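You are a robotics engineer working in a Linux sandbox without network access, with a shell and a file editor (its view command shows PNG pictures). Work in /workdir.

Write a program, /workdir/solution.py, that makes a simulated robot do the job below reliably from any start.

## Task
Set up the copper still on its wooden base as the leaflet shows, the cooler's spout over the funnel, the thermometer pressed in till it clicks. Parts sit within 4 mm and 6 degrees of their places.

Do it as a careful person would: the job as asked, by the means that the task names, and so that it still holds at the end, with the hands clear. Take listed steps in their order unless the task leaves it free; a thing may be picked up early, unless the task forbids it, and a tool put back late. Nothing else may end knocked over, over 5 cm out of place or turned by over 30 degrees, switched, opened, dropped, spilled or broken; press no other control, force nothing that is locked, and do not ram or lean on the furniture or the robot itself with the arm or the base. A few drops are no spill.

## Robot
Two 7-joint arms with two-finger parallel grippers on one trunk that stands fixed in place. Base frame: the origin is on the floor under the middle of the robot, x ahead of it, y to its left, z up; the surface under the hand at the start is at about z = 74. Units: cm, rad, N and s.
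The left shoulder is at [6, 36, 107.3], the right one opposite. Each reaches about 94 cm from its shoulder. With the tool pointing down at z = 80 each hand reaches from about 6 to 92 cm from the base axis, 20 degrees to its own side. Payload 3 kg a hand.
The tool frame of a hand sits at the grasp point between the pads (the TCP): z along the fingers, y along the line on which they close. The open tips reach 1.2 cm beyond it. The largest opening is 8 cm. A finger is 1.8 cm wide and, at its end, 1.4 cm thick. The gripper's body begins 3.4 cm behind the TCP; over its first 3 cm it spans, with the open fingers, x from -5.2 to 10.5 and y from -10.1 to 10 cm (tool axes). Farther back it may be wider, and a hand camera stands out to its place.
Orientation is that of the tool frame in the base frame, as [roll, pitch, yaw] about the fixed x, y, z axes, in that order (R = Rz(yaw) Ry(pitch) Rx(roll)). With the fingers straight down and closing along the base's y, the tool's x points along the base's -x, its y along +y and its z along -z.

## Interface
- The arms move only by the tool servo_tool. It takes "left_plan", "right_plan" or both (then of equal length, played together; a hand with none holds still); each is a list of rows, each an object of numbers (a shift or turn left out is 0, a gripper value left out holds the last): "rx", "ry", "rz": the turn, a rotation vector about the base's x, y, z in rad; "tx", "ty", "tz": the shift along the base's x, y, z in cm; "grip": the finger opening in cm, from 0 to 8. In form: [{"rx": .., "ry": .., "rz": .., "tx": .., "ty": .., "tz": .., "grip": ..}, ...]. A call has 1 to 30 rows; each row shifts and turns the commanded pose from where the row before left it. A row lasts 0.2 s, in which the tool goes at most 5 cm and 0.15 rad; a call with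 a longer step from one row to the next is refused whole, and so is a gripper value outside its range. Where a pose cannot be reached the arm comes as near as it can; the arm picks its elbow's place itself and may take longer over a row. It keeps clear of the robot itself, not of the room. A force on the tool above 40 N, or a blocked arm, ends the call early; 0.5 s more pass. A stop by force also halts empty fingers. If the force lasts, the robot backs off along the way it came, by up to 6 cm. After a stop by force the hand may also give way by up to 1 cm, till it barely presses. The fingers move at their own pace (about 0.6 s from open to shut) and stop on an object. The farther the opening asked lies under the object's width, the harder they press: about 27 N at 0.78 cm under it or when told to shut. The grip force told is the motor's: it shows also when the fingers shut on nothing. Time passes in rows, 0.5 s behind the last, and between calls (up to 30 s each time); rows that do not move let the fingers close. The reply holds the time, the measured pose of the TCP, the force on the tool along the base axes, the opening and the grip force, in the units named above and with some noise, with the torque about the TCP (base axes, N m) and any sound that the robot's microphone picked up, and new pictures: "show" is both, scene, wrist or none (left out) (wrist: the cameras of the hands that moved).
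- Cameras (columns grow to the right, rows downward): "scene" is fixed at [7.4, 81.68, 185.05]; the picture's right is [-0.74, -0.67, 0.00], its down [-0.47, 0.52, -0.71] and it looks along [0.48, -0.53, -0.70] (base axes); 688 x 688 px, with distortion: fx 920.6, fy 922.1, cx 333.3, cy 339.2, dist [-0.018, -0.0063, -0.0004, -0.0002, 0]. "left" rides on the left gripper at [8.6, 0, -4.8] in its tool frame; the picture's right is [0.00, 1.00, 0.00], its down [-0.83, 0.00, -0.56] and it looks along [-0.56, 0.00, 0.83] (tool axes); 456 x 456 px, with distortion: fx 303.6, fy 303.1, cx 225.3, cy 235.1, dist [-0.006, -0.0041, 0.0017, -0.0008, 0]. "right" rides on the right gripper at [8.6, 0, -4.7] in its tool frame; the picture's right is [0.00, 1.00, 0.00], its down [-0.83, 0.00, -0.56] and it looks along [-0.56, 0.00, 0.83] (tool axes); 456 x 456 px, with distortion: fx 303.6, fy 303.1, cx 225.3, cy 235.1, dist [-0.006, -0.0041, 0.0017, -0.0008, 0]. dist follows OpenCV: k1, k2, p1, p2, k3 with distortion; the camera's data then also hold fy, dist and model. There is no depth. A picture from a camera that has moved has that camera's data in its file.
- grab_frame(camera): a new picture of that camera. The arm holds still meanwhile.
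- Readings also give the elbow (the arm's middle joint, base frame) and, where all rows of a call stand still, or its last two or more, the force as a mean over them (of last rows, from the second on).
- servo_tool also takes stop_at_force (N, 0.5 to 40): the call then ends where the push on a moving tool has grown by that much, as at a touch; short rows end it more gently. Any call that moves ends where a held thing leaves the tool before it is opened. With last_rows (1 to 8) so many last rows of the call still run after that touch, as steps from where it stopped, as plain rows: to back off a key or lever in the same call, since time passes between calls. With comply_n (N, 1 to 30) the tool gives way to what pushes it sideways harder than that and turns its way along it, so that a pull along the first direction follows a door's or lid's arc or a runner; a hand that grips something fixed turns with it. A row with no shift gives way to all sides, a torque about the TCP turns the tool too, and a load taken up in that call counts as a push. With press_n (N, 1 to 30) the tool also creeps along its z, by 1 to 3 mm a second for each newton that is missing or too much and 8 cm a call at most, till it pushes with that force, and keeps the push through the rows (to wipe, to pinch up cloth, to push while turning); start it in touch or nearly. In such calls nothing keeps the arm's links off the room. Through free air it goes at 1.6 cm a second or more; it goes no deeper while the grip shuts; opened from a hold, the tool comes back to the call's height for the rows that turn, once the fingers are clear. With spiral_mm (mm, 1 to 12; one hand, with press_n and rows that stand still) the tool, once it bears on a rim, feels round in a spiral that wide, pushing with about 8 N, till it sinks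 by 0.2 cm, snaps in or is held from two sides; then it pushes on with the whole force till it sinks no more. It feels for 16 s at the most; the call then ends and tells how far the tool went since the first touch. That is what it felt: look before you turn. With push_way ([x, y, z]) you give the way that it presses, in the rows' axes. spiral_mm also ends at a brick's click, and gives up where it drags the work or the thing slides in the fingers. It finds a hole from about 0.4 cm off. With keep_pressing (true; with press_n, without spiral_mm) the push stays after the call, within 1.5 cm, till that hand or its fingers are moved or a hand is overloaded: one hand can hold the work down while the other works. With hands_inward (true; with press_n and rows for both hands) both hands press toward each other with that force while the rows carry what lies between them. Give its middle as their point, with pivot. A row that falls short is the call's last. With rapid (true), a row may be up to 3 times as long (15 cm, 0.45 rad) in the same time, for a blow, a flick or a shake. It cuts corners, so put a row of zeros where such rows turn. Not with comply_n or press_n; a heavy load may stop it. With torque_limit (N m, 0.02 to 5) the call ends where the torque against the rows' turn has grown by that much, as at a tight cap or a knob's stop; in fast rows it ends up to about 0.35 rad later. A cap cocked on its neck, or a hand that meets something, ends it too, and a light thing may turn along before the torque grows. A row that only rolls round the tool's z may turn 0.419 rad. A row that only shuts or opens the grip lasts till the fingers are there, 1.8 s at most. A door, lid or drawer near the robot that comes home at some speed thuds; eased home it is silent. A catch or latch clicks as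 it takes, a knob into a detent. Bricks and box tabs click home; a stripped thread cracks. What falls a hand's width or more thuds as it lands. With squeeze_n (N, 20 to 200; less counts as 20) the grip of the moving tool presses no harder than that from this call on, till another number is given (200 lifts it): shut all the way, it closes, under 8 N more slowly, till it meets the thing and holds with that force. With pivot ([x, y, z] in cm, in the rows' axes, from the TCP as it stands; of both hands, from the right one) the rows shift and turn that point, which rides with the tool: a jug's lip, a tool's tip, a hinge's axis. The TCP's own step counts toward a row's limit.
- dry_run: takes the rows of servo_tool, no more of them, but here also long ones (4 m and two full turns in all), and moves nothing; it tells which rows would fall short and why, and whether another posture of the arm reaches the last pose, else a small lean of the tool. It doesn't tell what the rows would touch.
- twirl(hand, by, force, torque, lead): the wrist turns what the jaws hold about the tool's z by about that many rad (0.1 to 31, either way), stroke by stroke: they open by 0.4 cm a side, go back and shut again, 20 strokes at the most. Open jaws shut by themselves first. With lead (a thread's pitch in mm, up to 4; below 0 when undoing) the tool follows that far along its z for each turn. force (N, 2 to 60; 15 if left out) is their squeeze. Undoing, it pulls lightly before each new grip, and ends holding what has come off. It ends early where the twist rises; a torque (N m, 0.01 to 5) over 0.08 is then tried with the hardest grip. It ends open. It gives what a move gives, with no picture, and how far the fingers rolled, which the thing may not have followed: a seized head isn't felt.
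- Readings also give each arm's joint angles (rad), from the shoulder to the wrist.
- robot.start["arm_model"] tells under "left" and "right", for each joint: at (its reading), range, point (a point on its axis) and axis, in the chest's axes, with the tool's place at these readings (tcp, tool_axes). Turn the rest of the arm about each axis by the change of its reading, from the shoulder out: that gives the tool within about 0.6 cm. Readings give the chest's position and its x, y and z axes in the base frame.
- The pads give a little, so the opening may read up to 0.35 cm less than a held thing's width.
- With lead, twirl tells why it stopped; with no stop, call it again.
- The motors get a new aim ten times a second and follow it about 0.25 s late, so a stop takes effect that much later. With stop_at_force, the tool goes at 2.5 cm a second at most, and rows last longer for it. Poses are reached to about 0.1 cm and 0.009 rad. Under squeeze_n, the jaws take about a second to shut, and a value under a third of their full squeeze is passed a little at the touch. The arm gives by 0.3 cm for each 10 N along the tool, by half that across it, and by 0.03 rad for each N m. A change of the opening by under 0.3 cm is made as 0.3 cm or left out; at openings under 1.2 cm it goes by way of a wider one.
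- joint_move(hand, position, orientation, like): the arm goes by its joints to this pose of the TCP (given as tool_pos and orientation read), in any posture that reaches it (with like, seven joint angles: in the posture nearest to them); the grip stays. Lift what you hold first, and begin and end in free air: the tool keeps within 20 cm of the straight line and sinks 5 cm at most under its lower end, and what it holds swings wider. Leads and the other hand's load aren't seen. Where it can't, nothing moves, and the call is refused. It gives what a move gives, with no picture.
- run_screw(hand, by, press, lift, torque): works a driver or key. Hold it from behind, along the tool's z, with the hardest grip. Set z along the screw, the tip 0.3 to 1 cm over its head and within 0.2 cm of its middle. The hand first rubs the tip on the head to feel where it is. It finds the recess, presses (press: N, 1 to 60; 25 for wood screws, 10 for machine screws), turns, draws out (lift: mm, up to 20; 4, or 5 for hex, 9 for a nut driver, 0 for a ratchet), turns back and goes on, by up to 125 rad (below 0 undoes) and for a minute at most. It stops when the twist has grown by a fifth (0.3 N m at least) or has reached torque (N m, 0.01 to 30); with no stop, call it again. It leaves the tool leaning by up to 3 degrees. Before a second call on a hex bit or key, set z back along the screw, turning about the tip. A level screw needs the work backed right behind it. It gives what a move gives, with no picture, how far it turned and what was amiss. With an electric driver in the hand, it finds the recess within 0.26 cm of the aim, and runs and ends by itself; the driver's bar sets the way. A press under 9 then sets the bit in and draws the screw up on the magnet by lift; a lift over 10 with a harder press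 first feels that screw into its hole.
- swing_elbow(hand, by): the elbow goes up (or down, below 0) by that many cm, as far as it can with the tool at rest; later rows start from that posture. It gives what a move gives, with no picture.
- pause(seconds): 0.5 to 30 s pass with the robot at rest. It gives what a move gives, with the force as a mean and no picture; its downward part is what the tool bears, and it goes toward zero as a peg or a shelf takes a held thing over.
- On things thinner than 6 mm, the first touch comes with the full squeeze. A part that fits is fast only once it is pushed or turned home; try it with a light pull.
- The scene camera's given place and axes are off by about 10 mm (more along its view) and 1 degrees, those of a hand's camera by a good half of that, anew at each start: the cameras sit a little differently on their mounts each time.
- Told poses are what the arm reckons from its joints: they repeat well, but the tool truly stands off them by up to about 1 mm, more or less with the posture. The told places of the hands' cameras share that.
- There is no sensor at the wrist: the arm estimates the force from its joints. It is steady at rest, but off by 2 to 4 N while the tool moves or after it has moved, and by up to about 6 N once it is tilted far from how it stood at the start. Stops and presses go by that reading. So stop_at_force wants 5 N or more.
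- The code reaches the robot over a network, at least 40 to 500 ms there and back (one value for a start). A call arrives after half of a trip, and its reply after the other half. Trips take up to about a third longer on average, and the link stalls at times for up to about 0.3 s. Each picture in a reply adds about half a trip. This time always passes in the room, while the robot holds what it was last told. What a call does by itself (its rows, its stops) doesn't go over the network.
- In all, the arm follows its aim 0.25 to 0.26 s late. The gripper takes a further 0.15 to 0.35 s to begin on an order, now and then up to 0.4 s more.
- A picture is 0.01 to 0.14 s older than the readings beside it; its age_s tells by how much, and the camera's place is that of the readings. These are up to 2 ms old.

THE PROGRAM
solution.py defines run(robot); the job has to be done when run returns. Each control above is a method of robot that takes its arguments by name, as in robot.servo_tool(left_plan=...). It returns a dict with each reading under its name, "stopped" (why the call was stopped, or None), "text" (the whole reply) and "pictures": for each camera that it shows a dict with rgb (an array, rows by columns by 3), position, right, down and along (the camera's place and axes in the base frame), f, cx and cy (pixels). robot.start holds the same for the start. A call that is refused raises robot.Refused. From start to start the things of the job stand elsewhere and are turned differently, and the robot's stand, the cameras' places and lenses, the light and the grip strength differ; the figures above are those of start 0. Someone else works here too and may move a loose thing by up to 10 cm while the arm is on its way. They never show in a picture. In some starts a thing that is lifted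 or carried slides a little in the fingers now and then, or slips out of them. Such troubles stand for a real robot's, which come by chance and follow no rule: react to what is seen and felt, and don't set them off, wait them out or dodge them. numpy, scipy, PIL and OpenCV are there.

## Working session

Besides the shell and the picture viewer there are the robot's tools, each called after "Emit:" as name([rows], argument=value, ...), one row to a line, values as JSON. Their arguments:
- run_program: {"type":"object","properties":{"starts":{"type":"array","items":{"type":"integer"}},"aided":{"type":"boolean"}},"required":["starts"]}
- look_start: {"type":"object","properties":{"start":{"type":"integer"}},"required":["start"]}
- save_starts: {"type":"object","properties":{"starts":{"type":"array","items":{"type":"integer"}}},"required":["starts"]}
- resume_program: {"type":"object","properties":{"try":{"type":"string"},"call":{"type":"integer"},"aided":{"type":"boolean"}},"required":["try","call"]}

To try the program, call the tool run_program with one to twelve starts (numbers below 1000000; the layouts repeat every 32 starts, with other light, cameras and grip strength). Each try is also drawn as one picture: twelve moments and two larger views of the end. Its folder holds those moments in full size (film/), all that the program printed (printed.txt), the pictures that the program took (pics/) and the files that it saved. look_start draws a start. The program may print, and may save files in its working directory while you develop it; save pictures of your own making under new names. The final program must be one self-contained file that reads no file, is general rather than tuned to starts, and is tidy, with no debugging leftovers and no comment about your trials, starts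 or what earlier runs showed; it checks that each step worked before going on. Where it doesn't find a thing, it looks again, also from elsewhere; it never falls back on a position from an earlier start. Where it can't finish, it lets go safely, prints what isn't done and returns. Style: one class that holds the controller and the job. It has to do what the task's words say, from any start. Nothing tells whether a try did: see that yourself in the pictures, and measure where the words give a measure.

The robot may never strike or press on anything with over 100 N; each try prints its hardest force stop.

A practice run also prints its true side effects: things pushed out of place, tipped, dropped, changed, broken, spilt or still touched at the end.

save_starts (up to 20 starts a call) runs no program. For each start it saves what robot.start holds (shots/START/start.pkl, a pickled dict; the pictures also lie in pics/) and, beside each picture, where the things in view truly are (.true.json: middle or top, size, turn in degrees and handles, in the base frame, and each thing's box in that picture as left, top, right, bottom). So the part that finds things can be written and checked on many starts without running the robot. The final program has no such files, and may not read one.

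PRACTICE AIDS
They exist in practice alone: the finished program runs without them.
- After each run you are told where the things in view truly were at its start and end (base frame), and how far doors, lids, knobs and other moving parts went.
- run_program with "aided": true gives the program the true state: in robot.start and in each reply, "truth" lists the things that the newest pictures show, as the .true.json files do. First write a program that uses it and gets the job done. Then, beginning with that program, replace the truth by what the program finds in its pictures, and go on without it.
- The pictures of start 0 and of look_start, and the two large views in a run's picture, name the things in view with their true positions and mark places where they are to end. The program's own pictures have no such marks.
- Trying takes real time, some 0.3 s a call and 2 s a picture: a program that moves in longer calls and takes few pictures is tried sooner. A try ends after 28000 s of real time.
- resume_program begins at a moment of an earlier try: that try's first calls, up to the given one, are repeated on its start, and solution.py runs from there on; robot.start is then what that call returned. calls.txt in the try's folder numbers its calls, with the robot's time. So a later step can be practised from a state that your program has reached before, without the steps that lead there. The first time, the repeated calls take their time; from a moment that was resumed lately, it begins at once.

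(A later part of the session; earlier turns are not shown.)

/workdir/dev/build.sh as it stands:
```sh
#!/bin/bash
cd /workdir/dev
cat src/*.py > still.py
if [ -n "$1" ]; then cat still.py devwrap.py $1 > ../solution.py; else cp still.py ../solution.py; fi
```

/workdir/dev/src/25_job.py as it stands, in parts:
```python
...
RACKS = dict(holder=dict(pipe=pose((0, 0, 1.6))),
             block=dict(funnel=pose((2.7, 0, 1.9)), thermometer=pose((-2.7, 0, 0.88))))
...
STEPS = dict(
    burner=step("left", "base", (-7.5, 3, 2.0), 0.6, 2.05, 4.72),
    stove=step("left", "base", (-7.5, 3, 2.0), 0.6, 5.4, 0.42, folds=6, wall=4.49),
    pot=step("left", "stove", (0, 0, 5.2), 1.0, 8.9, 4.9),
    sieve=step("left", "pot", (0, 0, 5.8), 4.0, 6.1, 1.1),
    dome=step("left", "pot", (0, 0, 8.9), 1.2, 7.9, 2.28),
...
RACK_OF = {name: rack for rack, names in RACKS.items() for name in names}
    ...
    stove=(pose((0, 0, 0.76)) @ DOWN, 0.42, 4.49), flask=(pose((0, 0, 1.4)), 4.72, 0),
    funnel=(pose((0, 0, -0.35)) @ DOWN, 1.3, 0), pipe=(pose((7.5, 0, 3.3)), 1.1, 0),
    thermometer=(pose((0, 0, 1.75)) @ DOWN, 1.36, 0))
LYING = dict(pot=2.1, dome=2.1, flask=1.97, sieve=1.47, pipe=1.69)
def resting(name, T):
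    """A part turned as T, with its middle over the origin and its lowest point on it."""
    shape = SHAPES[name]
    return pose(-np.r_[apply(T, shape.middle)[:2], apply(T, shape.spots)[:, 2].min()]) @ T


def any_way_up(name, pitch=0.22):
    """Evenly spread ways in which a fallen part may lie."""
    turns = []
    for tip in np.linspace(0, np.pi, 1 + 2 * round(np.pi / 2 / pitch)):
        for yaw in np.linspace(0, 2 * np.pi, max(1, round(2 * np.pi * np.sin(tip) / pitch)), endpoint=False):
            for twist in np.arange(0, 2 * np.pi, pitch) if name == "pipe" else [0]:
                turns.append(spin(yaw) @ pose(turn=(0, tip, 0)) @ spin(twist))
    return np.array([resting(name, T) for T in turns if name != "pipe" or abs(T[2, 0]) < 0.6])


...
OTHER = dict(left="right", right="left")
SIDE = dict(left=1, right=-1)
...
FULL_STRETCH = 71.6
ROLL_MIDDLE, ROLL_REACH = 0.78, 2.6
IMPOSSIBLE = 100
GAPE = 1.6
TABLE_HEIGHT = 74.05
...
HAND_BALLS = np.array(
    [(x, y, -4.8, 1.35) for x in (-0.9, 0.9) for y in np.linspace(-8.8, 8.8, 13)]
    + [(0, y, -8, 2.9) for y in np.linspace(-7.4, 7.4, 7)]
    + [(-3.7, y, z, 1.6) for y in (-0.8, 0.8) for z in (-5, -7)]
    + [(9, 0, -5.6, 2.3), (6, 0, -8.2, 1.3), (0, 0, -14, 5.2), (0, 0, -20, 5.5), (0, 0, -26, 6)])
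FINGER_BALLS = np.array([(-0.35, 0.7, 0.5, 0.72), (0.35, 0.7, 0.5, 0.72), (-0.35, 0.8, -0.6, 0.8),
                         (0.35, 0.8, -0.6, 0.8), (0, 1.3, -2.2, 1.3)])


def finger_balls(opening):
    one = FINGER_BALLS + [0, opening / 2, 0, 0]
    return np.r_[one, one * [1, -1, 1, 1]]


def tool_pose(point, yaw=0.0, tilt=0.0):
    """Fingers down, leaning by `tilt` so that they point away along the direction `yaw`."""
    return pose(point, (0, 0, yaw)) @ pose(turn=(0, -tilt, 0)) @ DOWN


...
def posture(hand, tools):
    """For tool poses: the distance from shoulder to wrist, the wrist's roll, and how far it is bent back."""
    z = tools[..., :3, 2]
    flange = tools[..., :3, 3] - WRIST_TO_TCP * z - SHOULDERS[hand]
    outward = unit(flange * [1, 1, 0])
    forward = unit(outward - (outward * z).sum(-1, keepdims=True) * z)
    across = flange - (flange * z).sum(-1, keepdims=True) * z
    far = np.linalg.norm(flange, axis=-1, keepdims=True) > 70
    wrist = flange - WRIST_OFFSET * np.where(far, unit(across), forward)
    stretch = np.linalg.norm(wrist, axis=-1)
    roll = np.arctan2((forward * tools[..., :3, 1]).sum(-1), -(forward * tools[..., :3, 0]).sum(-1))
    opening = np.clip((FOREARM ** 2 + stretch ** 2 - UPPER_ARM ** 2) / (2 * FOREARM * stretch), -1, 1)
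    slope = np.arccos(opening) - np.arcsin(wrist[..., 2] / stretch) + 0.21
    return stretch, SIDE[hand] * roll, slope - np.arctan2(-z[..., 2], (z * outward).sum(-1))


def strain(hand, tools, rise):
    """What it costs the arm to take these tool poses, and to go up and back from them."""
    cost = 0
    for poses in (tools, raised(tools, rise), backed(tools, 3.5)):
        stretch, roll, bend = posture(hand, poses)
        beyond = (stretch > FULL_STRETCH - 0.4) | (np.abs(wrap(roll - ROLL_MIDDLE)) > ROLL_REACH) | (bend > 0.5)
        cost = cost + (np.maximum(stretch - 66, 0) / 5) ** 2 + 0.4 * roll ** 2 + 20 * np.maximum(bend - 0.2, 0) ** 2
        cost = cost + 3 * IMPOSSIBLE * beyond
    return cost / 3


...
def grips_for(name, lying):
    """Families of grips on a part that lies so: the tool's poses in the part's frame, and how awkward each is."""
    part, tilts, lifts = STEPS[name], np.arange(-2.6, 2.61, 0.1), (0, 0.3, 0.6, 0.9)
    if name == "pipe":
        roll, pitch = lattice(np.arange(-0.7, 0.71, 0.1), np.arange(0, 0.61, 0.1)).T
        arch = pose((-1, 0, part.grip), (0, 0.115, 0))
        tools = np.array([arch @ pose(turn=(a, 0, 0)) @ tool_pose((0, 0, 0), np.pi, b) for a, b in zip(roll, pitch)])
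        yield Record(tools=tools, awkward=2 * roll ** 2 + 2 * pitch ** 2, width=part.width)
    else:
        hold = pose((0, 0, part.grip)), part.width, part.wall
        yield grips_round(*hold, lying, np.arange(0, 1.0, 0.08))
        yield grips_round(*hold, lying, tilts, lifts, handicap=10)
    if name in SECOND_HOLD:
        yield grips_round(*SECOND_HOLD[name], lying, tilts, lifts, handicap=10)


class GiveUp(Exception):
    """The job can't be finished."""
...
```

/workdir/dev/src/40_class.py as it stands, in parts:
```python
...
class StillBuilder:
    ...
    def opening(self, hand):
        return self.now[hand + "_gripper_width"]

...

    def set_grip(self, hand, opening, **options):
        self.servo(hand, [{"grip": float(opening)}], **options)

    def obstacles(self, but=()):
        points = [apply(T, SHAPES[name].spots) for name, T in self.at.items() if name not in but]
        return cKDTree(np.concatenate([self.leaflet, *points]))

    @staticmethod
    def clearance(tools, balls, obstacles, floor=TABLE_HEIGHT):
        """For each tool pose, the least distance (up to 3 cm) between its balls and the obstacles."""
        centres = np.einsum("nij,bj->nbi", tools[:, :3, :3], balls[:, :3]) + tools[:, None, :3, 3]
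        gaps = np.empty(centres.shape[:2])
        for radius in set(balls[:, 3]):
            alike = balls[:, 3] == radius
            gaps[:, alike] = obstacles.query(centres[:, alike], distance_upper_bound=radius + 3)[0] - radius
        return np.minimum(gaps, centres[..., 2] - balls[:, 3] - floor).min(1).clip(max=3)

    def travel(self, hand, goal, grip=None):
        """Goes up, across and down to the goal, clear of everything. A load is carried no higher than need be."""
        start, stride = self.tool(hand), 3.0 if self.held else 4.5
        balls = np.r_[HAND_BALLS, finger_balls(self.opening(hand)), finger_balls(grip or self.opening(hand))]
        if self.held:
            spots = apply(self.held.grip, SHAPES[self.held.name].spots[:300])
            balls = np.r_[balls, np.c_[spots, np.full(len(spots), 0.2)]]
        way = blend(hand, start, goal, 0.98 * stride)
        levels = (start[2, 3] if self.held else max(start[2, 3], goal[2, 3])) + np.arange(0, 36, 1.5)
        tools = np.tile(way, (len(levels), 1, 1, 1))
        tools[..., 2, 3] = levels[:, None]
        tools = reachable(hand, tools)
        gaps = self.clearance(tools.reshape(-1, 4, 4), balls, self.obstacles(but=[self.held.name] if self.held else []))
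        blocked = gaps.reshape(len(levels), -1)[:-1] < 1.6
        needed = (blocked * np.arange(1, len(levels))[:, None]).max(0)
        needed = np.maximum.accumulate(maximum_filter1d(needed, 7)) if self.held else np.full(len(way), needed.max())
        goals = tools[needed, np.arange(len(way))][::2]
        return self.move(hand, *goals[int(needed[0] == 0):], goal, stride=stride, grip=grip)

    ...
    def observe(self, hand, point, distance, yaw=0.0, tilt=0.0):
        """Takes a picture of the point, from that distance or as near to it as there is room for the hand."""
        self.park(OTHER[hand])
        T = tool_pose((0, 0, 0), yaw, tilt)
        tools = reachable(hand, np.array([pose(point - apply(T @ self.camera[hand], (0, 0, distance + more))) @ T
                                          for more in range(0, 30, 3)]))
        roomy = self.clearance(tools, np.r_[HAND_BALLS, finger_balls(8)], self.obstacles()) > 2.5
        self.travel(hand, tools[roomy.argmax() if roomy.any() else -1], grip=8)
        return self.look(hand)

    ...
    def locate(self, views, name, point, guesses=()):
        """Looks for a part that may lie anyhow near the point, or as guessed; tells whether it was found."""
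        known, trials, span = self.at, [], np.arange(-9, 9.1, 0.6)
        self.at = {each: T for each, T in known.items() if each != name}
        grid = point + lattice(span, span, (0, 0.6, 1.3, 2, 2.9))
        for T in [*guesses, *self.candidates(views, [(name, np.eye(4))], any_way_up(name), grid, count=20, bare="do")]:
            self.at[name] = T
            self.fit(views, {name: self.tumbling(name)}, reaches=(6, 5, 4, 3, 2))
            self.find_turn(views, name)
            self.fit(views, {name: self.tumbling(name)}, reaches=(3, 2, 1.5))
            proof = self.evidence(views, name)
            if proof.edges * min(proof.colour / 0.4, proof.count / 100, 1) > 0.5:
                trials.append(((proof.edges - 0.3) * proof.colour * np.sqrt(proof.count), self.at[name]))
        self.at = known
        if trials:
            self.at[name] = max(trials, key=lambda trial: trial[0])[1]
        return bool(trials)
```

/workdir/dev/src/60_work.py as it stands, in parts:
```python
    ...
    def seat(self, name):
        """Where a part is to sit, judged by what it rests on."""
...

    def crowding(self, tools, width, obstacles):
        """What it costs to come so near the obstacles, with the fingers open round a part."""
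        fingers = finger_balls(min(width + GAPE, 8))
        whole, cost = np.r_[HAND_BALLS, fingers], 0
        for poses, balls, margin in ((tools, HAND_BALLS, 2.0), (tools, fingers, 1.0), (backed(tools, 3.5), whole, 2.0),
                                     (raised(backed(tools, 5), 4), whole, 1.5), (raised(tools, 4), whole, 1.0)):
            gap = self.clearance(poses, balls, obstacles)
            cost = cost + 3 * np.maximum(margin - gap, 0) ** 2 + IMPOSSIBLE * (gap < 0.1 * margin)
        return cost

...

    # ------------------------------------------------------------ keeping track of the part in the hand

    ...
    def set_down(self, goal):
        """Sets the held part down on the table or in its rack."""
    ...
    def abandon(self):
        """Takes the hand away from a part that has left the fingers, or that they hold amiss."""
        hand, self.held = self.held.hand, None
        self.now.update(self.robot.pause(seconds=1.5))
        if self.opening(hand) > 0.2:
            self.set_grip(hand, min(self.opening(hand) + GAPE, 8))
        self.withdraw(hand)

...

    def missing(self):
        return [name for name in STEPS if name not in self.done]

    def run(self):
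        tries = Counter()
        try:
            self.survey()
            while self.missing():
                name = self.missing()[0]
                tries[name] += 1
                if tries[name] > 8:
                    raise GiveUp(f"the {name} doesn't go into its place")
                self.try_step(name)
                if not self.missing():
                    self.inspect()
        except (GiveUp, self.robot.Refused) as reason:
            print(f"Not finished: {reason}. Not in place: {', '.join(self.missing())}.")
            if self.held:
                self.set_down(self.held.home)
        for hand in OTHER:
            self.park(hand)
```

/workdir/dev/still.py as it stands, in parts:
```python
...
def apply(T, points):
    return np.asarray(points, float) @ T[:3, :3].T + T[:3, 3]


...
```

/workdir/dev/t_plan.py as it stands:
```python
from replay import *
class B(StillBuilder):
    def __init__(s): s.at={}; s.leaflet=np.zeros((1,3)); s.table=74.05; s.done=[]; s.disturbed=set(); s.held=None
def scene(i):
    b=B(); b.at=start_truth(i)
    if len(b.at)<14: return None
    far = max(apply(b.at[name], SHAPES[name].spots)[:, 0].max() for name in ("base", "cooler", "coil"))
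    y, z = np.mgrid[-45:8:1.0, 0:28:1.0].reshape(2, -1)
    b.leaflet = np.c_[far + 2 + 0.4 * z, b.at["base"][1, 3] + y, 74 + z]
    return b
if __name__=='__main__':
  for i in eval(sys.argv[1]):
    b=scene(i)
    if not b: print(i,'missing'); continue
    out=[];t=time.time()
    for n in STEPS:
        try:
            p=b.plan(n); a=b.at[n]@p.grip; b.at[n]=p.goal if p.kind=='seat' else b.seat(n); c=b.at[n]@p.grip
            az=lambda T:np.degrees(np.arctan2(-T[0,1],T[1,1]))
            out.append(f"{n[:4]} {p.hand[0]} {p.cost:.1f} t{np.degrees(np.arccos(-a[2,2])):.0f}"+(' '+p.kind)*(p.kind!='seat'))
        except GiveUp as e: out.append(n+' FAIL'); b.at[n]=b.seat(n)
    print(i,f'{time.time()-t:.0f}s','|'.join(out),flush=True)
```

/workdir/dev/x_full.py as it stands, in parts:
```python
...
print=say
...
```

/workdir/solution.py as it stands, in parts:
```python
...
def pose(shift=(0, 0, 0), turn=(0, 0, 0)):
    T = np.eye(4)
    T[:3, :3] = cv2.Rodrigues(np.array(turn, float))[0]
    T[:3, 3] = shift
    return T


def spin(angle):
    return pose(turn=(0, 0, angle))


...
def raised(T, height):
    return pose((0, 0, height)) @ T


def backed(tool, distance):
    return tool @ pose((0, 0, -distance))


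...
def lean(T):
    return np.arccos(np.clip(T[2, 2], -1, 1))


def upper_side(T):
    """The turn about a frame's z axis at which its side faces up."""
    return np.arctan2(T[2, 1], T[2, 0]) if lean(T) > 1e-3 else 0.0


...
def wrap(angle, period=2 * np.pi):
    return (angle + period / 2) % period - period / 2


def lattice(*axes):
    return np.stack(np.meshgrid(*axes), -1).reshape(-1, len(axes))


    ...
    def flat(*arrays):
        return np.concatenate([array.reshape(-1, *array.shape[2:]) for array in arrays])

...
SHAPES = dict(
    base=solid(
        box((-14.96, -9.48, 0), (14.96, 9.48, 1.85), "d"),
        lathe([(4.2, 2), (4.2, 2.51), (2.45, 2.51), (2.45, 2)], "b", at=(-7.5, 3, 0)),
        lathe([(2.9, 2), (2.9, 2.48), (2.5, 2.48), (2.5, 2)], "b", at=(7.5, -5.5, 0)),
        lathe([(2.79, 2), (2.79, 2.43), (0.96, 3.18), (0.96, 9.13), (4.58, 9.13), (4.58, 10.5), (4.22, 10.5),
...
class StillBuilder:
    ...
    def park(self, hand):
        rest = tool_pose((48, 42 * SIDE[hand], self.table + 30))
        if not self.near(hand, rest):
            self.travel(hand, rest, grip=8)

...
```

```bash
cd /workdir/dev && cat x_full.py x_fall.py x_cfg.py devwrap.py t_fall.py; ls
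```

```text
import builtins
_log=open('dev.txt','w')
def say(*a): builtins.print(*a,file=_log,flush=True)
print=say
class Dev(StillBuilder):
    notes=[]; events=[]; lines={}
    def err(s,name):
        for t in s.robot.truth or []:
            if _NAMES.get(t['name'])==name and name in s.at:
                c=apply(s.at[name],(0,-2.35*(name=='cooler'),{'pipe':4.6}.get(name,SHAPES[name].faces[...,2].max()/2))); return 'TRUE d%s tilt%s'%(c-t['centre'],t['tilt'])
        return ''
    def look(s,hand):
        v=super().look(hand); v.call=len(s.robot.calls); s.note([v]); s.last=v; return v
    def note(s,views):
        for v in views: s.notes.append((v.call,dict(s.at),dict(s.mount),s.held and s.held.name)); s.lines[v.call]=s.held and (s.held.outline,s.held.grip)
    def plan(s,name):
        p=super().plan(name); tl=lambda T:np.degrees(lean(T@DOWN))
        print('==',name,p.hand,p.kind,'cost %.1f'%p.cost,'w',p.width,'lean %.0f>%.0f tool %.0f>%.0f'%(np.degrees(lean(s.at[name])),np.degrees(lean(p.goal)),tl(s.at[name]@p.grip),tl(p.goal@p.grip)),p.grip[:3,3],'call',len(s.robot.calls))
        if getattr(s,'prev',0)==name: s.events.append({'seat':'S','rack':'R'}.get(p.kind,'U' if lean(p.goal)<.6 else 'L'))
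        s.prev=name; return p
    def search(s,views,name,*a,**k):
        r=super().search(views,name,*a,**k); s.note(views)
        if hasattr(s,'prev') or not r: s.events.append('search:%s:%d'%(name,r)); print('  search',name,len(views),fmt(s.at[name]) if r else 'NOT FOUND',s.err(name))
        return r
    def locate(s,views,name,point,*a):
        t=_tm.process_time(); r=super().locate(views,name,point,*a); s.note(views); e=r and s.evidence(views,name)
        print('  locate',views[0].call,name,point[:2],'%.0fs'%(_tm.process_time()-t),fmt(s.at[name])+' e%.2f c%.2f n%d '%(e.edges,e.colour,e.count)+s.err(name) if r else 'NOT FOUND')
        s.events.append('%.0fdeg'%np.degrees(lean(s.at[name])) if r else '?'); return r
    def confirm(s,view,name,span):
        a=s.at[name]; r=super().confirm(view,name,span); e=s.evidence([view],name); s.note([view])
        print('  confirm',view.call,name,fmt(s.at[name]),'d',s.at[name][:3,3]-a[:3,3],'e%.2f c%.2f n%d'%(e.edges,e.colour,e.count),s.err(name),'' if r else 'NO')
        if not r: s.events.append('unconfirmed:'+name)
        return r
    def abandon(s):
        n=s.held.name; s.events.append('|lost:'+n); print('  LOST',len(s.robot.calls),'w%.2f'%s.opening(s.held.hand),fmt(s.at[n])); super().abandon()
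    def track(s,*a_,**k):
        n=s.held.name; a=s.held.home if k.get('shoved') else s.tool(s.held.hand)@s.held.grip
        view=super().track(*a_,**k)
        s.note([view]); d=s.at[n][:3,3]-a[:3,3]
        print('  track',view.call,'w%.2f'%s.opening(s.held.hand),'a%.2f n%d'%(s.agreement(view),len(s.trace(view,n).points)),*(['d',d,np.degrees(difference(a,s.at[n])[1])] if abs(d).max()>1e-6 else []),s.err(n),'l%.0f'%np.degrees(lean(s.at[n])))
        if np.linalg.norm(d)>.25: s.events.append('slid:'+n)
        return view
    def aim(s,name):
        r=super().aim(name); s.note([s.last]); print('    seat',*['%s e%.2f %s'%(m,s.evidence([s.last],m).edges,s.err(m)[5:-6]) for m in SUPPORTS[name]]); return r
    def lower(s,goal,enough):
        c=len(s.robot.calls); r=super().lower(goal,enough); n=s.held.name; print('  lowered',s.at[n][:3,3]-goal[:3,3])
        if any('spiral_mm' in x[1] for x in s.robot.calls[c:]): s.events.append('spiral:'+n)
        if not r: s.events.append('jam:'+n)
        return r
    def move(s,hand,*g,**k):
        r=super().move(hand,*g,**k)
        if not r and 'stop_at_force' not in k: print('  SHORT',len(s.robot.calls),*difference(s.tool(hand),g[-1])); s.events.append('short')
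        return r
    def inspect(s):
        middle=apply(s.at['base'],(0,1,11)); c=len(s.notes); o=s.evidence; L=[]
        def ev(v,n): e=o(v,n); L.append('%s %.2f/%d'%(n[:4],e.edges,e.count)); return e
        s.evidence=ev
        try: super().inspect()
        finally: del s.evidence; print('  inspect',len(s.robot.calls),*L[:11])
def run(robot):
    spy=Spy(robot); b=Dev(spy); t=_tm.process_time()
    try: b.run()
    finally:
        import resource; print('cpu',round(_tm.process_time()-t),'MB',resource.getrusage(0).ru_maxrss//1024)
        spy.dump(mount=b.mount,at=b.at,notes=b.notes,lines=b.lines)
        builtins.print('done',len(b.done),' '.join(b.events),[i+1 for i,c in enumerate(spy.calls) if 'thud' in str(c[2].get('heard'))])
_Dev=Dev
class Dev(_Dev):
    dropped=set()
    def survey(s):
        super().survey(); s.rng=np.random.default_rng(int(abs(s.at['base'][0,3]*1e4))); s.victims=VICTIMS(s.rng)
    def put(s,name,goal):
        if name in s.dropped or name not in s.victims: return super().put(name,goal)
        s.dropped.add(name); hand=s.held.hand; rng=s.rng; w=s.held.width
        if rng.uniform()<TOPPLE:
            ob=s.obstacles(but=[name]); spots=lattice(np.arange(62,78,2.),SIDE[hand]*np.arange(-5,45,2.),s.table); room=ob.query(spots+[0,0,3])[0]
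            spots=spots[room>min(room.max()-1,13)]
            for _ in range(3000):
                T=pose(spots[rng.integers(len(spots))],(0,0,rng.uniform(0,6.3)))@resting(name,pose(turn=(0,TIP.get(name,1.0),0))@spin(rng.uniform(0,6.3))); G=s.carry_to(T,1.)
                if strain(hand,G,5)<20 and s.crowding(G[None],w,ob)[0]<30: break
            else: return super().put(name,goal)
            s.travel(hand,raised(G,3)); s.move(hand,G)
            try: s.servo(hand,[{'grip':min(w+GAPE,8)}])
            except Slipped: s.events.append('|topple'); raise
        else:
            mv=s.move; goals=[]; s.move=lambda h,*g,**k:goals.extend(g)
            s.travel(hand,s.carry_to(goal,STEPS[name].depth+2)); del s.move
            k=int(rng.integers(1,len(goals)+1)); s.move(hand,*goals[:k],stride=3.0)
            s.servo(hand,[{'grip':min(w+1.5,8),'tz':.5}]+[{'tz':1.}]*3)
        raise Slipped
    def try_step(s,name):
        try: super().try_step(name)
        except GiveUp as e:
            s.events.append('GIVEUP(%s)'%e); print('GIVEUP',e)
            if name not in('burner','sieve','funnel','flask'): raise
            del STEPS_LEFT[name]; s.at.pop(name,0) if 'sight' in str(e) else 0; s.disturbed.discard(name)
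            global LOOSE; LOOSE=tuple(n for n in LOOSE if n!=name)
            if name=='flask': del STEPS_LEFT['funnel']
    def missing(s): return [n for n in STEPS_LEFT if n not in s.done]
STEPS_LEFT=dict(STEPS); TIP=dict(pot=1.1,stove=1.1,burner=1.3,cooler=1.0,coil=.9,sieve=.9,dome=.9,flask=1.1,funnel=.5,thermometer=.5,pipe=.5)
TOPPLE=1; VICTIMS=lambda rng:set(STEPS)


import pickle as _pk, time as _tm
np.set_printoptions(suppress=True, precision=2, linewidth=200)
_NAMES={'still base':'base','spirit burner':'burner','stove ring':'stove','copper pot':'pot','rosemary sieve':'sieve','copper dome':'dome','small flask':'flask','small funnel':'funnel','copper cooler':'cooler','copper coil':'coil','swan neck pipe':'pipe','thermometer':'thermometer','pipe holder':'holder','drilled block':'block'}
class Spy:
    """records calls"""
    def __init__(s, robot): s._r=robot; s.start=robot.start; s.calls=[]; s.Refused=robot.Refused; s.truth=robot.start.get('truth')
    def __getattr__(s, name):
        f=getattr(s._r,name)
        def call(**kw):
            r=f(**kw); s.calls.append((name,kw,r)); s.truth=r.get('truth',s.truth)
            if r.get('stopped'): print('   [call %d] STOP'%len(s.calls),r['stopped'][:110].replace('the force on the tool changed by as much as was asked','touch').split(';')[0])
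            extra=[k for k in r if not k.startswith(('left_','right_','chest','left joints','right joints')) and k not in('stopped','text','time_s','pictures','truth','taken','stops so far') and not k.startswith('stopped')]
            if extra: print('   [call %d]'%len(s.calls),{k:r[k] for k in extra})
            return r
        return call
    def dump(s, **extra):
        st={k:v for k,v in s.start.items()}
        _pk.dump(dict(start=st,calls=s.calls,**extra),open('log.pkl','wb'))
def fmt(T): return '%s y%.1f l%.1f'%(T[:3,3]-[0,0,74],np.degrees(heading(T)),np.degrees(lean(T)))
from t_plan import *
ATT=dict(burner=[1.57,2.25],stove=[1.57,np.pi],pot=[2.1],sieve=[1.47],dome=[2.1],flask=[1.97],funnel=[.9,1.57,np.pi],cooler=[1.57],coil=[1.57],pipe=[1.69],thermometer=[1.57,1.1,np.pi])
rng=np.random.default_rng(int(sys.argv[3]) if len(sys.argv)>3 else 0)
for n in sys.argv[1].split(','):
  for tip in ATT[n]:
    out=[]; t=time.time()
    for k in range(int(sys.argv[2])):
        sc=int(rng.integers(0,14)); b=scene(sc)
        for m in STEPS:
            if m==n: break
            b.at[m]=b.seat(m); b.done.append(m)
        a,c=b.at[n][:2,3],b.seat(n)[:2,3]; ob=b.obstacles(but=[n])
        while True:
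            p=a+(c-a)*rng.uniform(0,.7)+rng.normal(size=2)*5
            tw=rng.choice([-np.pi/2,np.pi/2]) if n=='pipe' else rng.uniform(0,6.3)
            T=pose([*p,74.05],(0,0,rng.uniform(-np.pi,np.pi)))@resting(n,pose(turn=(0,-tip,0))@spin(tw))
            if p[0]>55 and ob.query(apply(T,SHAPES[n].spots))[0].min()>.1 and apply(T,SHAPES[n].spots)[:,2].min()>74: break
        b.at[n]=T; seq=''
        for i in range(4):
            try: pl=b.plan(n)
            except GiveUp: seq+='X(%d:%d,%d,%d)'%(sc,*p,np.degrees(np.arctan2(T[1,2],T[0,2]))); break
            seq+={'seat':'S','rack':'R'}.get(pl.kind,'U' if lean(pl.goal)<.6 else 'L')+'%d'%pl.cost
            if pl.kind=='seat': break
            g=pl.goal
            if pl.kind=='table' and lean(g)<.6: g=pose([*g[:2,3],74.05],(0,0,heading(g)))
            b.at[n]=g
        out.append(seq+('[%d %s]'%(sc,g[:2,3]) if i==3 else ''))
    print(n,int(np.degrees(tip)),'%ds'%((time.time()-t)/len(out)),' '.join(out),flush=True)
a.pkl
a.txt
b.pkl
b.txt
ba.py
base.py
build.sh
cams.pkl
cols.pkl
colstat.py
devwrap.py
emit.py
fitall.py
gba.pkl
gba.py
geo.py
he.pkl
lib0.py
lint.py
lsheet.py
m_left0.png
m_left1.png
m_right0.png
m_right1.png
m_scene0.png
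m_scene1.png
mont.py
o.png
o1.png
o14.png
o15.png
o2.png
o25.png
o28.png
o3.png
o9.png
params.json
r1.py
r2.py
refine.py
replay.py
s_015_start10.pkl
s_015_start17.pkl
s_016_start18.pkl
s_020_start26.pkl
shapefit.py
shapes.tpl
shapes0.py
sheet.py
show.py
show2.py
src
src_013
src_018
still.py
t_calls.py
t_creep.py
t_drops.py
t_dry.py
t_fall.py
t_fing.py
t_leaf.py
t_loc2.py
t_locate.py
t_plan.py
t_s4.py
t_search.py
t_search2.py
t_search3.py
t_single.py
t_slide.py
t_table.py
t_track.py
t_unwrap.py
t_why.py
x_cfg.py
x_drop.py
x_dry.py
x_fall.py
x_full.py
x_meas.py
x_off.py
x_spiral.py
x_survey.py
x_touch.py
zoom.py
```

```bash
cd /workdir/dev && cp -r src src_021 && python3 - <<'EOF'
import re
def sub(f,a,b,n=1):
    s=open('src/'+f).read(); assert s.count(a)>=1,(f,a); open('src/'+f,'w').write(s.replace(a,b) if n==0 else s.replace(a,b,n))
sub('40_class.py','proof.edges * min(proof.colour / 0.4, proof.count / 100, 1) > 0.5','proof.edges * min(proof.colour / 0.2, proof.count / 100, 1) > 0.5')
sub('25_job.py','pipe=(pose((7.5, 0, 3.3)), 1.1, 0),','pipe=(pose((3.2, 0, 6.9), (0, 2.07, 0)), 1.1, 0),')
sub('25_job.py','''    + [(9, 0, -5.6, 2.3), (6, 0, -8.2, 1.3), (0, 0, -14, 5.2), (0, 0, -20, 5.5), (0, 0, -26, 6)])
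FINGER_BALLS = np.array([(-0.35, 0.7, 0.5, 0.72), (0.35, 0.7, 0.5, 0.72), (-0.35, 0.8, -0.6, 0.8),
                         (0.35, 0.8, -0.6, 0.8), (0, 1.3, -2.2, 1.3)])
''','''    + [(8.9, y, -5.9, 1.35) for y in (-1.3, 1.3)]
    + [(9.4, 0, -8, 2), (6, 0, -8.2, 1.35), (0, 0, -14, 5.2), (0, 0, -20, 5.5), (0, 0, -26, 6)])
FINGER_BALLS = np.array(
    [(x, y, 1.1, 0.1) for x in (-0.85, 0.85) for y in (0.1, 1.3)]
    + [(x, 0.72, z, 0.72) for x in (-0.35, 0.35) for z in (0.48, -0.6)] + [(0, 1.3, -2.2, 1.3)])
''')
sub('25_job.py','''def tool_pose(point''','''def headroom(tools, balls):
    """For each tool pose, how far its balls stay above the table."""
    return (tools[..., 2, :3] @ balls[:, :3].T - balls[:, 3]).min(-1) + tools[..., 2, 3] - TABLE_HEIGHT


def distance_to(obstacles, tools, balls):
    """For each tool pose, the least distance (up to 3 cm) between its balls and a tree of points."""
    centres = np.einsum("nij,bj->nbi", tools[:, :3, :3], balls[:, :3]) + tools[:, None, :3, 3]
    gaps = np.empty(centres.shape[:2])
    for radius in set(balls[:, 3]):
        alike = balls[:, 3] == radius
        gaps[:, alike] = obstacles.query(centres[:, alike], distance_upper_bound=radius + 3)[0] - radius
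    return gaps.min(1).clip(max=3)


def clearance(tools, balls, obstacles):
    return np.minimum(distance_to(obstacles, tools, balls), headroom(tools, balls))


def tool_pose(point''')
s=open('src/40_class.py').read()
a=s.index('    @staticmethod\n    def clearance'); b=s.index('    def travel(')
open('src/40_class.py','w').write((s[:a]+s[b:]).replace('self.clearance','clearance'))
sub('25_job.py','''    """For tool poses: the distance from shoulder to wrist, the wrist's roll, and how far it is bent back."""''','''    """For tool poses: the distance from shoulder to wrist, the wrist's roll, how far it is bent back, and how
    squarely the fingers point away from the shoulder."""''')
sub('25_job.py','''    return stretch, SIDE[hand] * roll, slope - np.arctan2(-z[..., 2], (z * outward).sum(-1))''','''    away = (z * outward).sum(-1)
    return stretch, SIDE[hand] * roll, slope - np.arctan2(-z[..., 2], away), away''')
sub('25_job.py','''        stretch, roll, bend = posture(hand, poses)
        beyond = (stretch > FULL_STRETCH - 0.4) | (np.abs(wrap(roll - ROLL_MIDDLE)) > ROLL_REACH) | (bend > 0.5)
        cost = cost + (np.maximum(stretch - 66, 0) / 5) ** 2 + 0.4 * roll ** 2 + 20 * np.maximum(bend - 0.2, 0) ** 2
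''','''        stretch, roll, bend, away = posture(hand, poses)
        beyond = (stretch > FULL_STRETCH - 0.4) | (np.abs(wrap(roll - ROLL_MIDDLE)) > ROLL_REACH)
        beyond |= (bend > 0.5) & (away > 0.85)
        cost = cost + (np.maximum(stretch - 66, 0) / 5) ** 2 + 0.4 * roll ** 2 + 20 * np.maximum(bend - 0.2, 0) ** 2
''')
sub('25_job.py','(0, 0.3, 0.6, 0.9)','(0, 0.25, 0.45, 0.65, 0.85)')
s=open('src/60_work.py').read()
a=s.index('    def crowding('); b=s.index('    # ------------------------------------------------------------ keeping track')
new='''    def free_spots(self, name, now, obstacles):
        """Roomy places on the table for a part, best first, and what each costs."""
        spots = lattice(np.arange(62, 81, 4.5), np.arange(-42, 52, 4.5), self.table)
        room = obstacles.query(spots + [0, 0, 3])[0] - SHAPES[name].radius
        costs = 0.1 * np.maximum(10 - room, 0) ** 2 + IMPOSSIBLE * (room < 2.5)
        costs += 0.05 * np.linalg.norm(spots - now[:3, 3], axis=1) + 0.1 * np.abs(spots[:, 1] - self.seat(name)[1, 3])
        best = costs.argsort()[:12]
        return spots[best], costs[best]

    def berths(self, name, now, obstacles):
        """Where a part may be taken from the pose `now`, best first: to its seat, or to stand in its rack or on the
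        table. Each is a set of poses of one height and lean, with what each costs."""
        part = STEPS[name]
        turns = np.array([spin(turn) for turn in np.linspace(0, 2 * np.pi, part.folds or 36, endpoint=False)])
        if lean(now) < 0.35 or name in RACK_OF:
            yield Record(kind="seat", poses=self.seat(name) @ turns, costs=np.zeros(len(turns)), rise=part.depth + 2)
        if name in RACK_OF:
            stand = self.at[RACK_OF[name]] @ RACKS[RACK_OF[name]][name]
            yield Record(kind="rack", poses=stand @ turns, costs=np.full(len(turns), 12), rise=4)
        elif lean(now) > 0.1:
            spots, costs = self.free_spots(name, now, obstacles)
            for tip in (0, 0.2, 0.4, 0.55):
                poses = placements(spots, 18) @ resting(name, pose(turn=(0, -tip, 0)) @ spin(-upper_side(now)))
                yield Record(kind="table", poses=poses, costs=np.repeat(costs, 18) + 12 + 30 * tip ** 2, rise=4)

    def detours(self, name, now, obstacles):
        """Berths in which a part lies or stands on the table, each at the cost of the step that would follow."""
        spots, costs = self.free_spots(name, now, obstacles)
        tip, twists = LYING.get(name, np.pi / 2), [upper_side(now)]
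        if name == "pipe":
            twists = [np.copysign(np.pi / 2, now[2, 1])]
        elif lean(now) < 0.1 and name not in RACK_OF:
            tip = 0
        elif now[2, 2] < -0.95:
            twists = np.arange(6) * np.pi / 3
        places = placements(spots[::5], 12)
        onward = [self.cheapest(name, T, self.berths(name, T, obstacles), obstacles).cost
                  for T in places @ resting(name, pose(turn=(0, -tip, 0)) @ spin(-twists[0]))]
        costs = np.repeat(costs[::5], 12) + np.array(onward)
        for twist, more in product(twists, (0, 0.25)):
            poses = places @ resting(name, pose(turn=(0, -tip - more, 0)) @ spin(-twist))
            yield Record(kind="table", poses=poses, costs=costs + 20 * more, rise=4)

    @staticmethod
    def cheapest(name, now, berths, obstacles):
        """The hand, its pose in the part's frame, and the berth that suit both ends of the way best."""
        berths, best = list(berths), Record(cost=IMPOSSIBLE, hand=None)
        for family, hand in product(grips_for(name, now), OTHER):
            take = family.awkward + strain(hand, now @ family.tools, 5) + 1.5 * (hand != STEPS[name].hand)
            usable = (take < best.cost) & (headroom(now @ family.tools, hand_balls(family.width + GAPE)) > 0.1)
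            grips, take = family.tools[usable], take[usable]
            take += crowding(now @ grips, family.width, obstacles) + fouling(name, grips, family.width)
            for berth in berths:
                above = headroom(berth.poses[0] @ grips, HAND_BALLS) > 0.2
                usable = np.flatnonzero(above & (take + berth.costs.min() < best.cost))
                tools = berth.poses[:, None] @ grips[usable]
                least = berth.costs[:, None] + take[usable] + strain(hand, tools, berth.rise)
                for batch in np.split(least.argsort(axis=None), range(400, 16000, 400)):
                    if not len(batch) or least.flat[batch[0]] > best.cost:
                        break
                    cost = least.flat[batch] + crowding(tools.reshape(-1, 4, 4)[batch], family.width, obstacles)
                    if cost.min() < best.cost:
                        place, grip = np.unravel_index(batch[cost.argmin()], least.shape)
                        best = Record(cost=cost.min(), hand=hand, grip=grips[usable[grip]], width=family.width,
                                      kind=berth.kind, goal=berth.poses[place])
        return best

    def plan(self, name):
        now, obstacles = self.at[name], self.obstacles(but=[name])
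        for options in (self.berths, self.detours):
            best = self.cheapest(name, now, options(name, now, obstacles), obstacles)
            if best.hand:
                return best
        raise GiveUp(f"there is no way to grip the {name}")

'''
open('src/60_work.py','w').write(s[:a]+new+s[b:])
sub('25_job.py','''def tool_pose(point''','''def crowding(tools, width, obstacles):
    """What it costs to come so near the obstacles, with the fingers open round a part."""
    fingers, whole, cost = finger_balls(width + GAPE), hand_balls(width + GAPE), 0
    for poses, balls, margin in ((tools, HAND_BALLS, 2.0), (tools, fingers, 1.0), (backed(tools, 3.5), whole, 2.0),
                                 (raised(backed(tools, 5), 4), whole, 1.5), (raised(tools, 4), whole, 1.0)):
        gap = clearance(poses, balls, obstacles)
        cost = cost + 3 * np.maximum(margin - gap, 0) ** 2 + IMPOSSIBLE * (gap < 0.1 * margin)
    return cost


def fouling(name, grips, width):
    """What it costs to come so near the part itself with the hand, and with more of the fingers than the pads."""
    own = cKDTree(SHAPES[name].spots)
    hand, fingers = (distance_to(own, grips, balls) for balls in (HAND_BALLS, finger_balls(width + GAPE)))
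    return 3 * np.maximum(1 - hand, 0) ** 2 + IMPOSSIBLE * ((hand < 0.1) | (fingers < 0.4))


def tool_pose(point''')
sub('25_job.py','''def headroom(''','''def hand_balls(opening):
    return np.r_[HAND_BALLS, finger_balls(opening)]


def headroom(''')
sub('25_job.py','''def any_way_up(''','''def placements(spots, count):
    return np.array([pose(spot, (0, 0, 2 * np.pi * k / count)) for spot in spots for k in range(count)])


def any_way_up(''')
sub('40_class.py','np.r_[HAND_BALLS, finger_balls(8)]','hand_balls(8)')
sub('40_class.py','np.r_[HAND_BALLS, finger_balls(self.opening(hand)), finger_balls(grip or self.opening(hand))]','np.r_[hand_balls(self.opening(hand)), finger_balls(grip or self.opening(hand))]')
EOF
sed -i 's/s\.crowding/crowding/' x_fall.py; ./build.sh && python3 lint.py ../solution.py 1; cat t_plan.py
```

```text
long 155 121
long 206 121
long 883 122
long 900 121
from replay import *
class B(StillBuilder):
    def __init__(s): s.at={}; s.leaflet=np.zeros((1,3)); s.table=74.05; s.done=[]; s.disturbed=set(); s.held=None
def scene(i):
    b=B(); b.at=start_truth(i)
    if len(b.at)<14: return None
    far = max(apply(b.at[name], SHAPES[name].spots)[:, 0].max() for name in ("base", "cooler", "coil"))
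    y, z = np.mgrid[-45:8:1.0, 0:28:1.0].reshape(2, -1)
    b.leaflet = np.c_[far + 2 + 0.4 * z, b.at["base"][1, 3] + y, 74 + z]
    return b
if __name__=='__main__':
  for i in eval(sys.argv[1]):
    b=scene(i)
    if not b: print(i,'missing'); continue
    out=[];t=time.time()
    for n in STEPS:
        try:
            p=b.plan(n); a=b.at[n]@p.grip; b.at[n]=p.goal if p.kind=='seat' else b.seat(n); c=b.at[n]@p.grip
            az=lambda T:np.degrees(np.arctan2(-T[0,1],T[1,1]))
            out.append(f"{n[:4]} {p.hand[0]} {p.cost:.1f} t{np.degrees(np.arccos(-a[2,2])):.0f}"+(' '+p.kind)*(p.kind!='seat'))
        except GiveUp as e: out.append(n+' FAIL'); b.at[n]=b.seat(n)
    print(i,f'{time.time()-t:.0f}s','|'.join(out),flush=True)
```

```bash
cd /workdir/dev && ulimit -v 3000000 && ls ../shots | tr '\n' ' '; timeout 550 python3 t_plan.py "range(0,8)"
```

```text
0 1 10 11 12 13 14 15 16 17 18 19 2 20 21 22 23 24 25 26 27 28 29 3 30 31 4 5 6 7 8 9 0 4s burn l 1.8 t23|stov l 0.2 t9|pot l 1.1 t28|siev l 0.2 t14|dome l 0.2 t14|flas l 0.7 t23|funn r 1.7 t9|cool r 0.4 t18|coil r 0.5 t18|pipe r 2.2 t29|ther l 1.1 t18
1 4s burn l 1.6 t14|stov l 0.1 t5|pot l 0.1 t9|siev l 0.2 t9|dome l 0.2 t14|flas l 0.7 t23|funn r 1.3 t9|cool r 0.5 t23|coil r 0.6 t23|pipe r 1.7 t35|ther l 1.0 t14
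2 5s burn l 1.5 t9|stov l 0.0 t0|pot l 2.1 t41|siev l 0.0 t5|dome l 0.0 t5|flas l 0.6 t23|funn r 1.1 t9|cool r 0.2 t5|coil r 0.1 t9|pipe r 1.5 t18|ther l 0.8 t9
3 5s burn l 1.7 t14|stov l 0.1 t5|pot l 1.5 t32|siev l 0.2 t14|dome l 0.2 t14|flas l 0.6 t23|funn r 1.1 t9|cool r 0.4 t18|coil r 0.5 t18|pipe r 2.4 t29|ther l 1.1 t14
4 5s burn l 1.8 t14|stov l 0.1 t9|pot l 0.5 t18|siev l 0.2 t14|dome l 0.2 t14|flas l 0.6 t23|funn r 1.2 t9|cool r 0.4 t9|coil r 0.2 t14|pipe r 1.8 t26|ther l 0.9 t18
5 5s burn l 1.5 t9|stov l 0.1 t9|pot l 0.8 t23|siev l 0.1 t9|dome l 0.2 t9|flas l 0.7 t23|funn r 1.1 t9|cool r 0.6 t18|coil r 0.5 t18|pipe r 1.9 t29|ther l 0.9 t14
6 6s burn l 1.5 t9|stov l 0.1 t5|pot l 0.4 t18|siev l 0.1 t9|dome l 0.1 t9|flas l 0.6 t23|funn r 1.3 t9|cool r 0.9 t23|coil r 0.5 t18|pipe r 2.1 t29|ther l 0.9 t14
7 6s burn l 1.4 t5|stov l 0.1 t0|pot l 0.4 t18|siev l 0.1 t5|dome l 0.1 t9|flas l 0.6 t23|funn r 1.3 t9|cool r 0.7 t23|coil r 0.2 t14|pipe r 1.3 t29|ther l 0.8 t14
```

```bash
cd /workdir/dev && ulimit -v 3000000 && (timeout 570 python3 t_fall.py burner,pot,dome,pipe,stove 5 1)
```

```text
burner 89 1s U31S1 U23S1 U43S1 U47S1 U27S1
burner 128 17s L51U24S1 X(4:64,24,-59) L47U24S1 L37U19S1 U57S1
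pot 120 8s U58S0 X(1:76,34,26) X(12:90,19,151) X(3:82,24,-98) X(8:99,20,102)
dome 120 2s U37S0 U34S0 U35S0 L57U35S0 L67U35S0
pipe 96 1s X(9:79,-22,140) S25 X(5:73,-30,45) X(5:71,-11,-142) X(4:68,-16,67)
stove 89 10s L34U18S0 U27S0 U18S0 U21S0 L40U19S0
stove 180 19s L33U18S0 L36U19S0 L34U17S0 L37U19S0 L31U16S0
```

```bash
cd /workdir/dev && ulimit -v 3000000 && sed -i "s/seq=''$/seq='+-'[int(T[2,1]<0)]*(n=='pipe')/" t_fall.py && (timeout 570 python3 t_fall.py pipe 16 1; timeout 300 python3 t_fall.py thermometer,funnel,sieve,flask 4 1)
```

```text
pipe 96 1s +X(6:60,-12,99) -X(7:69,-13,64) -S33 +X(3:67,-21,-81) +X(13:73,-14,-111) +X(12:73,-20,106) -X(5:68,-20,0) +X(4:56,-18,-157) -S31 +X(10:69,-16,-154) +X(9:78,-25,12) +X(8:69,-18,7) +X(5:68,-26,-41) +X(6:73,-9,47) +X(1:62,-20,-26) -X(0:78,-12,58)
thermometer 89 2s S15 X(7:62,2,54) S17 X(6:61,1,-62)
thermometer 63 1s S5 S20 X(10:79,3,102) S21
thermometer 180 6s X(12:66,1,-57) X(2:58,6,160) X(6:65,-2,139) X(5:65,17,-143)
funnel 51 7s S20 X(4:55,-14,162) X(13:62,2,77) S2
funnel 89 5s L28S5 X(5:60,-4,-127) S24 S21
funnel 180 12s L33S20 L34S12 L28S11 L29S12
sieve 84 0s U17S0 U26S0 U20S0 U16S0
flask 112 0s U40S0 U59S0 U39S0 U37S0
```

```bash
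cd /workdir/dev && cat > t_why2.py <<'EOF'
from t_plan import *
import still
n,sc,x,y,yaw,tip,tw=sys.argv[1],int(sys.argv[2]),*map(float,sys.argv[3:8])
b=scene(sc)
for m in STEPS:
    if m==n: break
    b.at[m]=b.seat(m); b.done.append(m)
now=b.at[n]=pose([x,y,74.05],(0,0,np.radians(yaw)+np.pi))@resting(n,pose(turn=(0,-tip,0))@spin(tw))
ob=b.obstacles(but=[n]); print('base',b.at['base'][:2,3],'side',now[2,1].round(1),'room',ob.query(apply(now,SHAPES[n].spots))[0].min().round(1))
for fam,hand in product(grips_for(n,now),OTHER):
    T=now@fam.tools; a=strain(hand,T,5)<100; h=headroom(T,hand_balls(fam.width+GAPE))>.1
    f=fouling(n,fam.tools,fam.width)<100; c=np.zeros(len(T),bool); c[h]=crowding(T[h],fam.width,ob)<100
    print(hand,fam.width,len(T),'head',h.sum(),'+foul',(h&f).sum(),'+arm',(h&f&a).sum(),'+crowd',(h&f&a&c).sum())
if len(sys.argv)>8:
    for be in b.detours(n,now,ob): print(be.poses[::12,:2,3].round(0).tolist(),be.costs.round().reshape(-1,12)); break
EOF
ulimit -v 3000000; python3 t_why2.py thermometer 12 66 1 -57 3.1415 0 1; python3 t_why2.py pipe 5 68 -20 0 1.69 1.57 1;  python3 t_why2.py pipe 7 69 -13 64 1.69 1.57 1
```

```text
base [78.6  3. ] side 0.0 room 1.5
left 3.31 468 head 0 +foul 0 +arm 0 +crowd 0
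right 3.31 468 head 0 +foul 0 +arm 0 +crowd 0
left 3.31 9540 head 0 +foul 0 +arm 0 +crowd 0
right 3.31 9540 head 0 +foul 0 +arm 0 +crowd 0
left 1.36 9540 head 3420 +foul 0 +arm 0 +crowd 0
right 1.36 9540 head 3420 +foul 0 +arm 0 +crowd 0
[[64.0, 26.0], [82.0, 30.0], [73.0, 35.0]] [[11. 10.  9.  8.  8. 16.  8.  8.  8.  9. 16. 16.]
 [12. 11. 17. 17. 17. 17. 17. 17. 17.  9. 17. 17.]
 [13. 11. 10. 10. 16. 17. 17. 17.  9. 10. 12. 17.]]
base [78.2  3.5] side -1.0 room 0.1
left 1.1 105 head 0 +foul 0 +arm 0 +crowd 0
right 1.1 105 head 0 +foul 0 +arm 0 +crowd 0
left 1.1 9540 head 53 +foul 52 +arm 0 +crowd 0
right 1.1 9540 head 53 +foul 52 +arm 26 +crowd 0
[[67.0, 34.0], [80.0, 39.0], [71.0, 43.0]] [[34. 34. 54. 54. 37. 36. 35. 34. 34. 34. 33. 33.]
 [34. 35. 55. 54. 38. 37. 36. 35. 35. 34. 34. 34.]
 [35. 35. 55. 55. 38. 37. 36. 36. 35. 35. 35. 35.]]
base [75.4  5.9] side -1.0 room 0.1
left 1.1 105 head 0 +foul 0 +arm 0 +crowd 0
right 1.1 105 head 0 +foul 0 +arm 0 +crowd 0
left 1.1 9540 head 53 +foul 52 +arm 8 +crowd 0
right 1.1 9540 head 53 +foul 52 +arm 52 +crowd 0
[[67.0, 39.0], [71.0, 39.0], [80.0, 43.0]] [[42. 43. 46. 46. 45. 44. 43. 43. 42. 42. 42. 42.]
 [43. 43. 46. 46. 46. 45. 44. 43. 43. 42. 42. 42.]
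 [43. 43. 47. 46. 46. 45. 44. 43. 43. 43. 42. 42.]]
```

```bash
cd /workdir/dev && python3 - <<'EOF'
def sub(f,a,b,n=1):
    s=open('src/'+f).read(); assert s.count(a)>=1,(f,a); open('src/'+f,'w').write(s.replace(a,b) if n==0 else s.replace(a,b,n))
sub('25_job.py','''    own = cKDTree(SHAPES[name].spots)
    hand, fingers = (distance_to(own, grips, balls) for balls in (HAND_BALLS, finger_balls(width + GAPE)))
    return 3 * np.maximum(1 - hand, 0) ** 2 + IMPOSSIBLE * ((hand < 0.1) | (fingers < 0.4))
''','''    own, fingers = cKDTree(SHAPES[name].spots), np.r_[finger_balls(width + GAPE), finger_balls(width + 0.7)]
    hand = distance_to(own, grips, HAND_BALLS)
    return 3 * np.maximum(1 - hand, 0) ** 2 + IMPOSSIBLE * ((hand < 0.1) | (distance_to(own, grips, fingers) < 0.15))
''')
sub('25_job.py','thermometer=(pose((0, 0, 1.75))','thermometer=(pose((0, 0, 1.65))')
EOF
./build.sh; ulimit -v 3000000; timeout 250 python3 t_plan.py "range(0,3)"; timeout 300 python3 t_fall.py thermometer,cooler,coil,dome 4 1
```

```text
0 4s burn l 1.8 t23|stov l 0.2 t9|pot l 1.1 t28|siev l 0.2 t14|dome l 0.2 t14|flas l 0.7 t23|funn r 1.7 t9|cool r 0.4 t18|coil r 0.5 t18|pipe r 2.2 t29|ther l 1.1 t18
1 4s burn l 1.6 t14|stov l 0.1 t5|pot l 0.1 t9|siev l 0.2 t9|dome l 0.2 t14|flas l 0.7 t23|funn r 1.3 t9|cool r 0.5 t23|coil r 0.6 t23|pipe r 1.7 t35|ther l 1.0 t14
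2 5s burn l 1.5 t9|stov l 0.0 t0|pot l 2.1 t41|siev l 0.0 t5|dome l 0.0 t5|flas l 0.6 t23|funn r 1.1 t9|cool r 0.2 t5|coil r 0.1 t9|pipe r 1.5 t18|ther l 0.8 t9
thermometer 89 1s S13 S47 S15 X(6:61,1,-62)
thermometer 63 1s S5 S20 X(10:79,3,102) S21
thermometer 180 9s L25S11 L25S11 L29S11 L24S11
cooler 89 5s X(3:85,-13,67) X(4:78,-18,154) X(10:82,-15,77) X(9:84,-17,-88)
coil 89 0s U20S0 U35S0 U22S1 U26S0
dome 120 2s U67S0 X(4:86,28,-12) X(3:76,25,-136) U34S0
```

```bash
cd /workdir/dev && python3 - <<'EOF'
def sub(f,a,b,n=1):
    s=open('src/'+f).read(); assert s.count(a)>=1,(f,a); open('src/'+f,'w').write(s.replace(a,b) if n==0 else s.replace(a,b,n))
sub('60_work.py','''            if self.held:
                self.set_down(self.held.home)
        for hand in OTHER:
            self.park(hand)
''','''        self.stand_clear()
''')
sub('60_work.py','''    def missing(self):''','''    def stand_clear(self):
        """Puts back what is still in the hand, and takes both hands away."""
        try:
            if self.held:
                self.set_down(self.held.home)
        except Slipped:
            self.abandon()
        for hand in OTHER:
            self.park(hand)

    def missing(self):''')
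EOF
./build.sh && python3 lint.py ../solution.py; ./build.sh x_full.py
```

```text
(no output)
```

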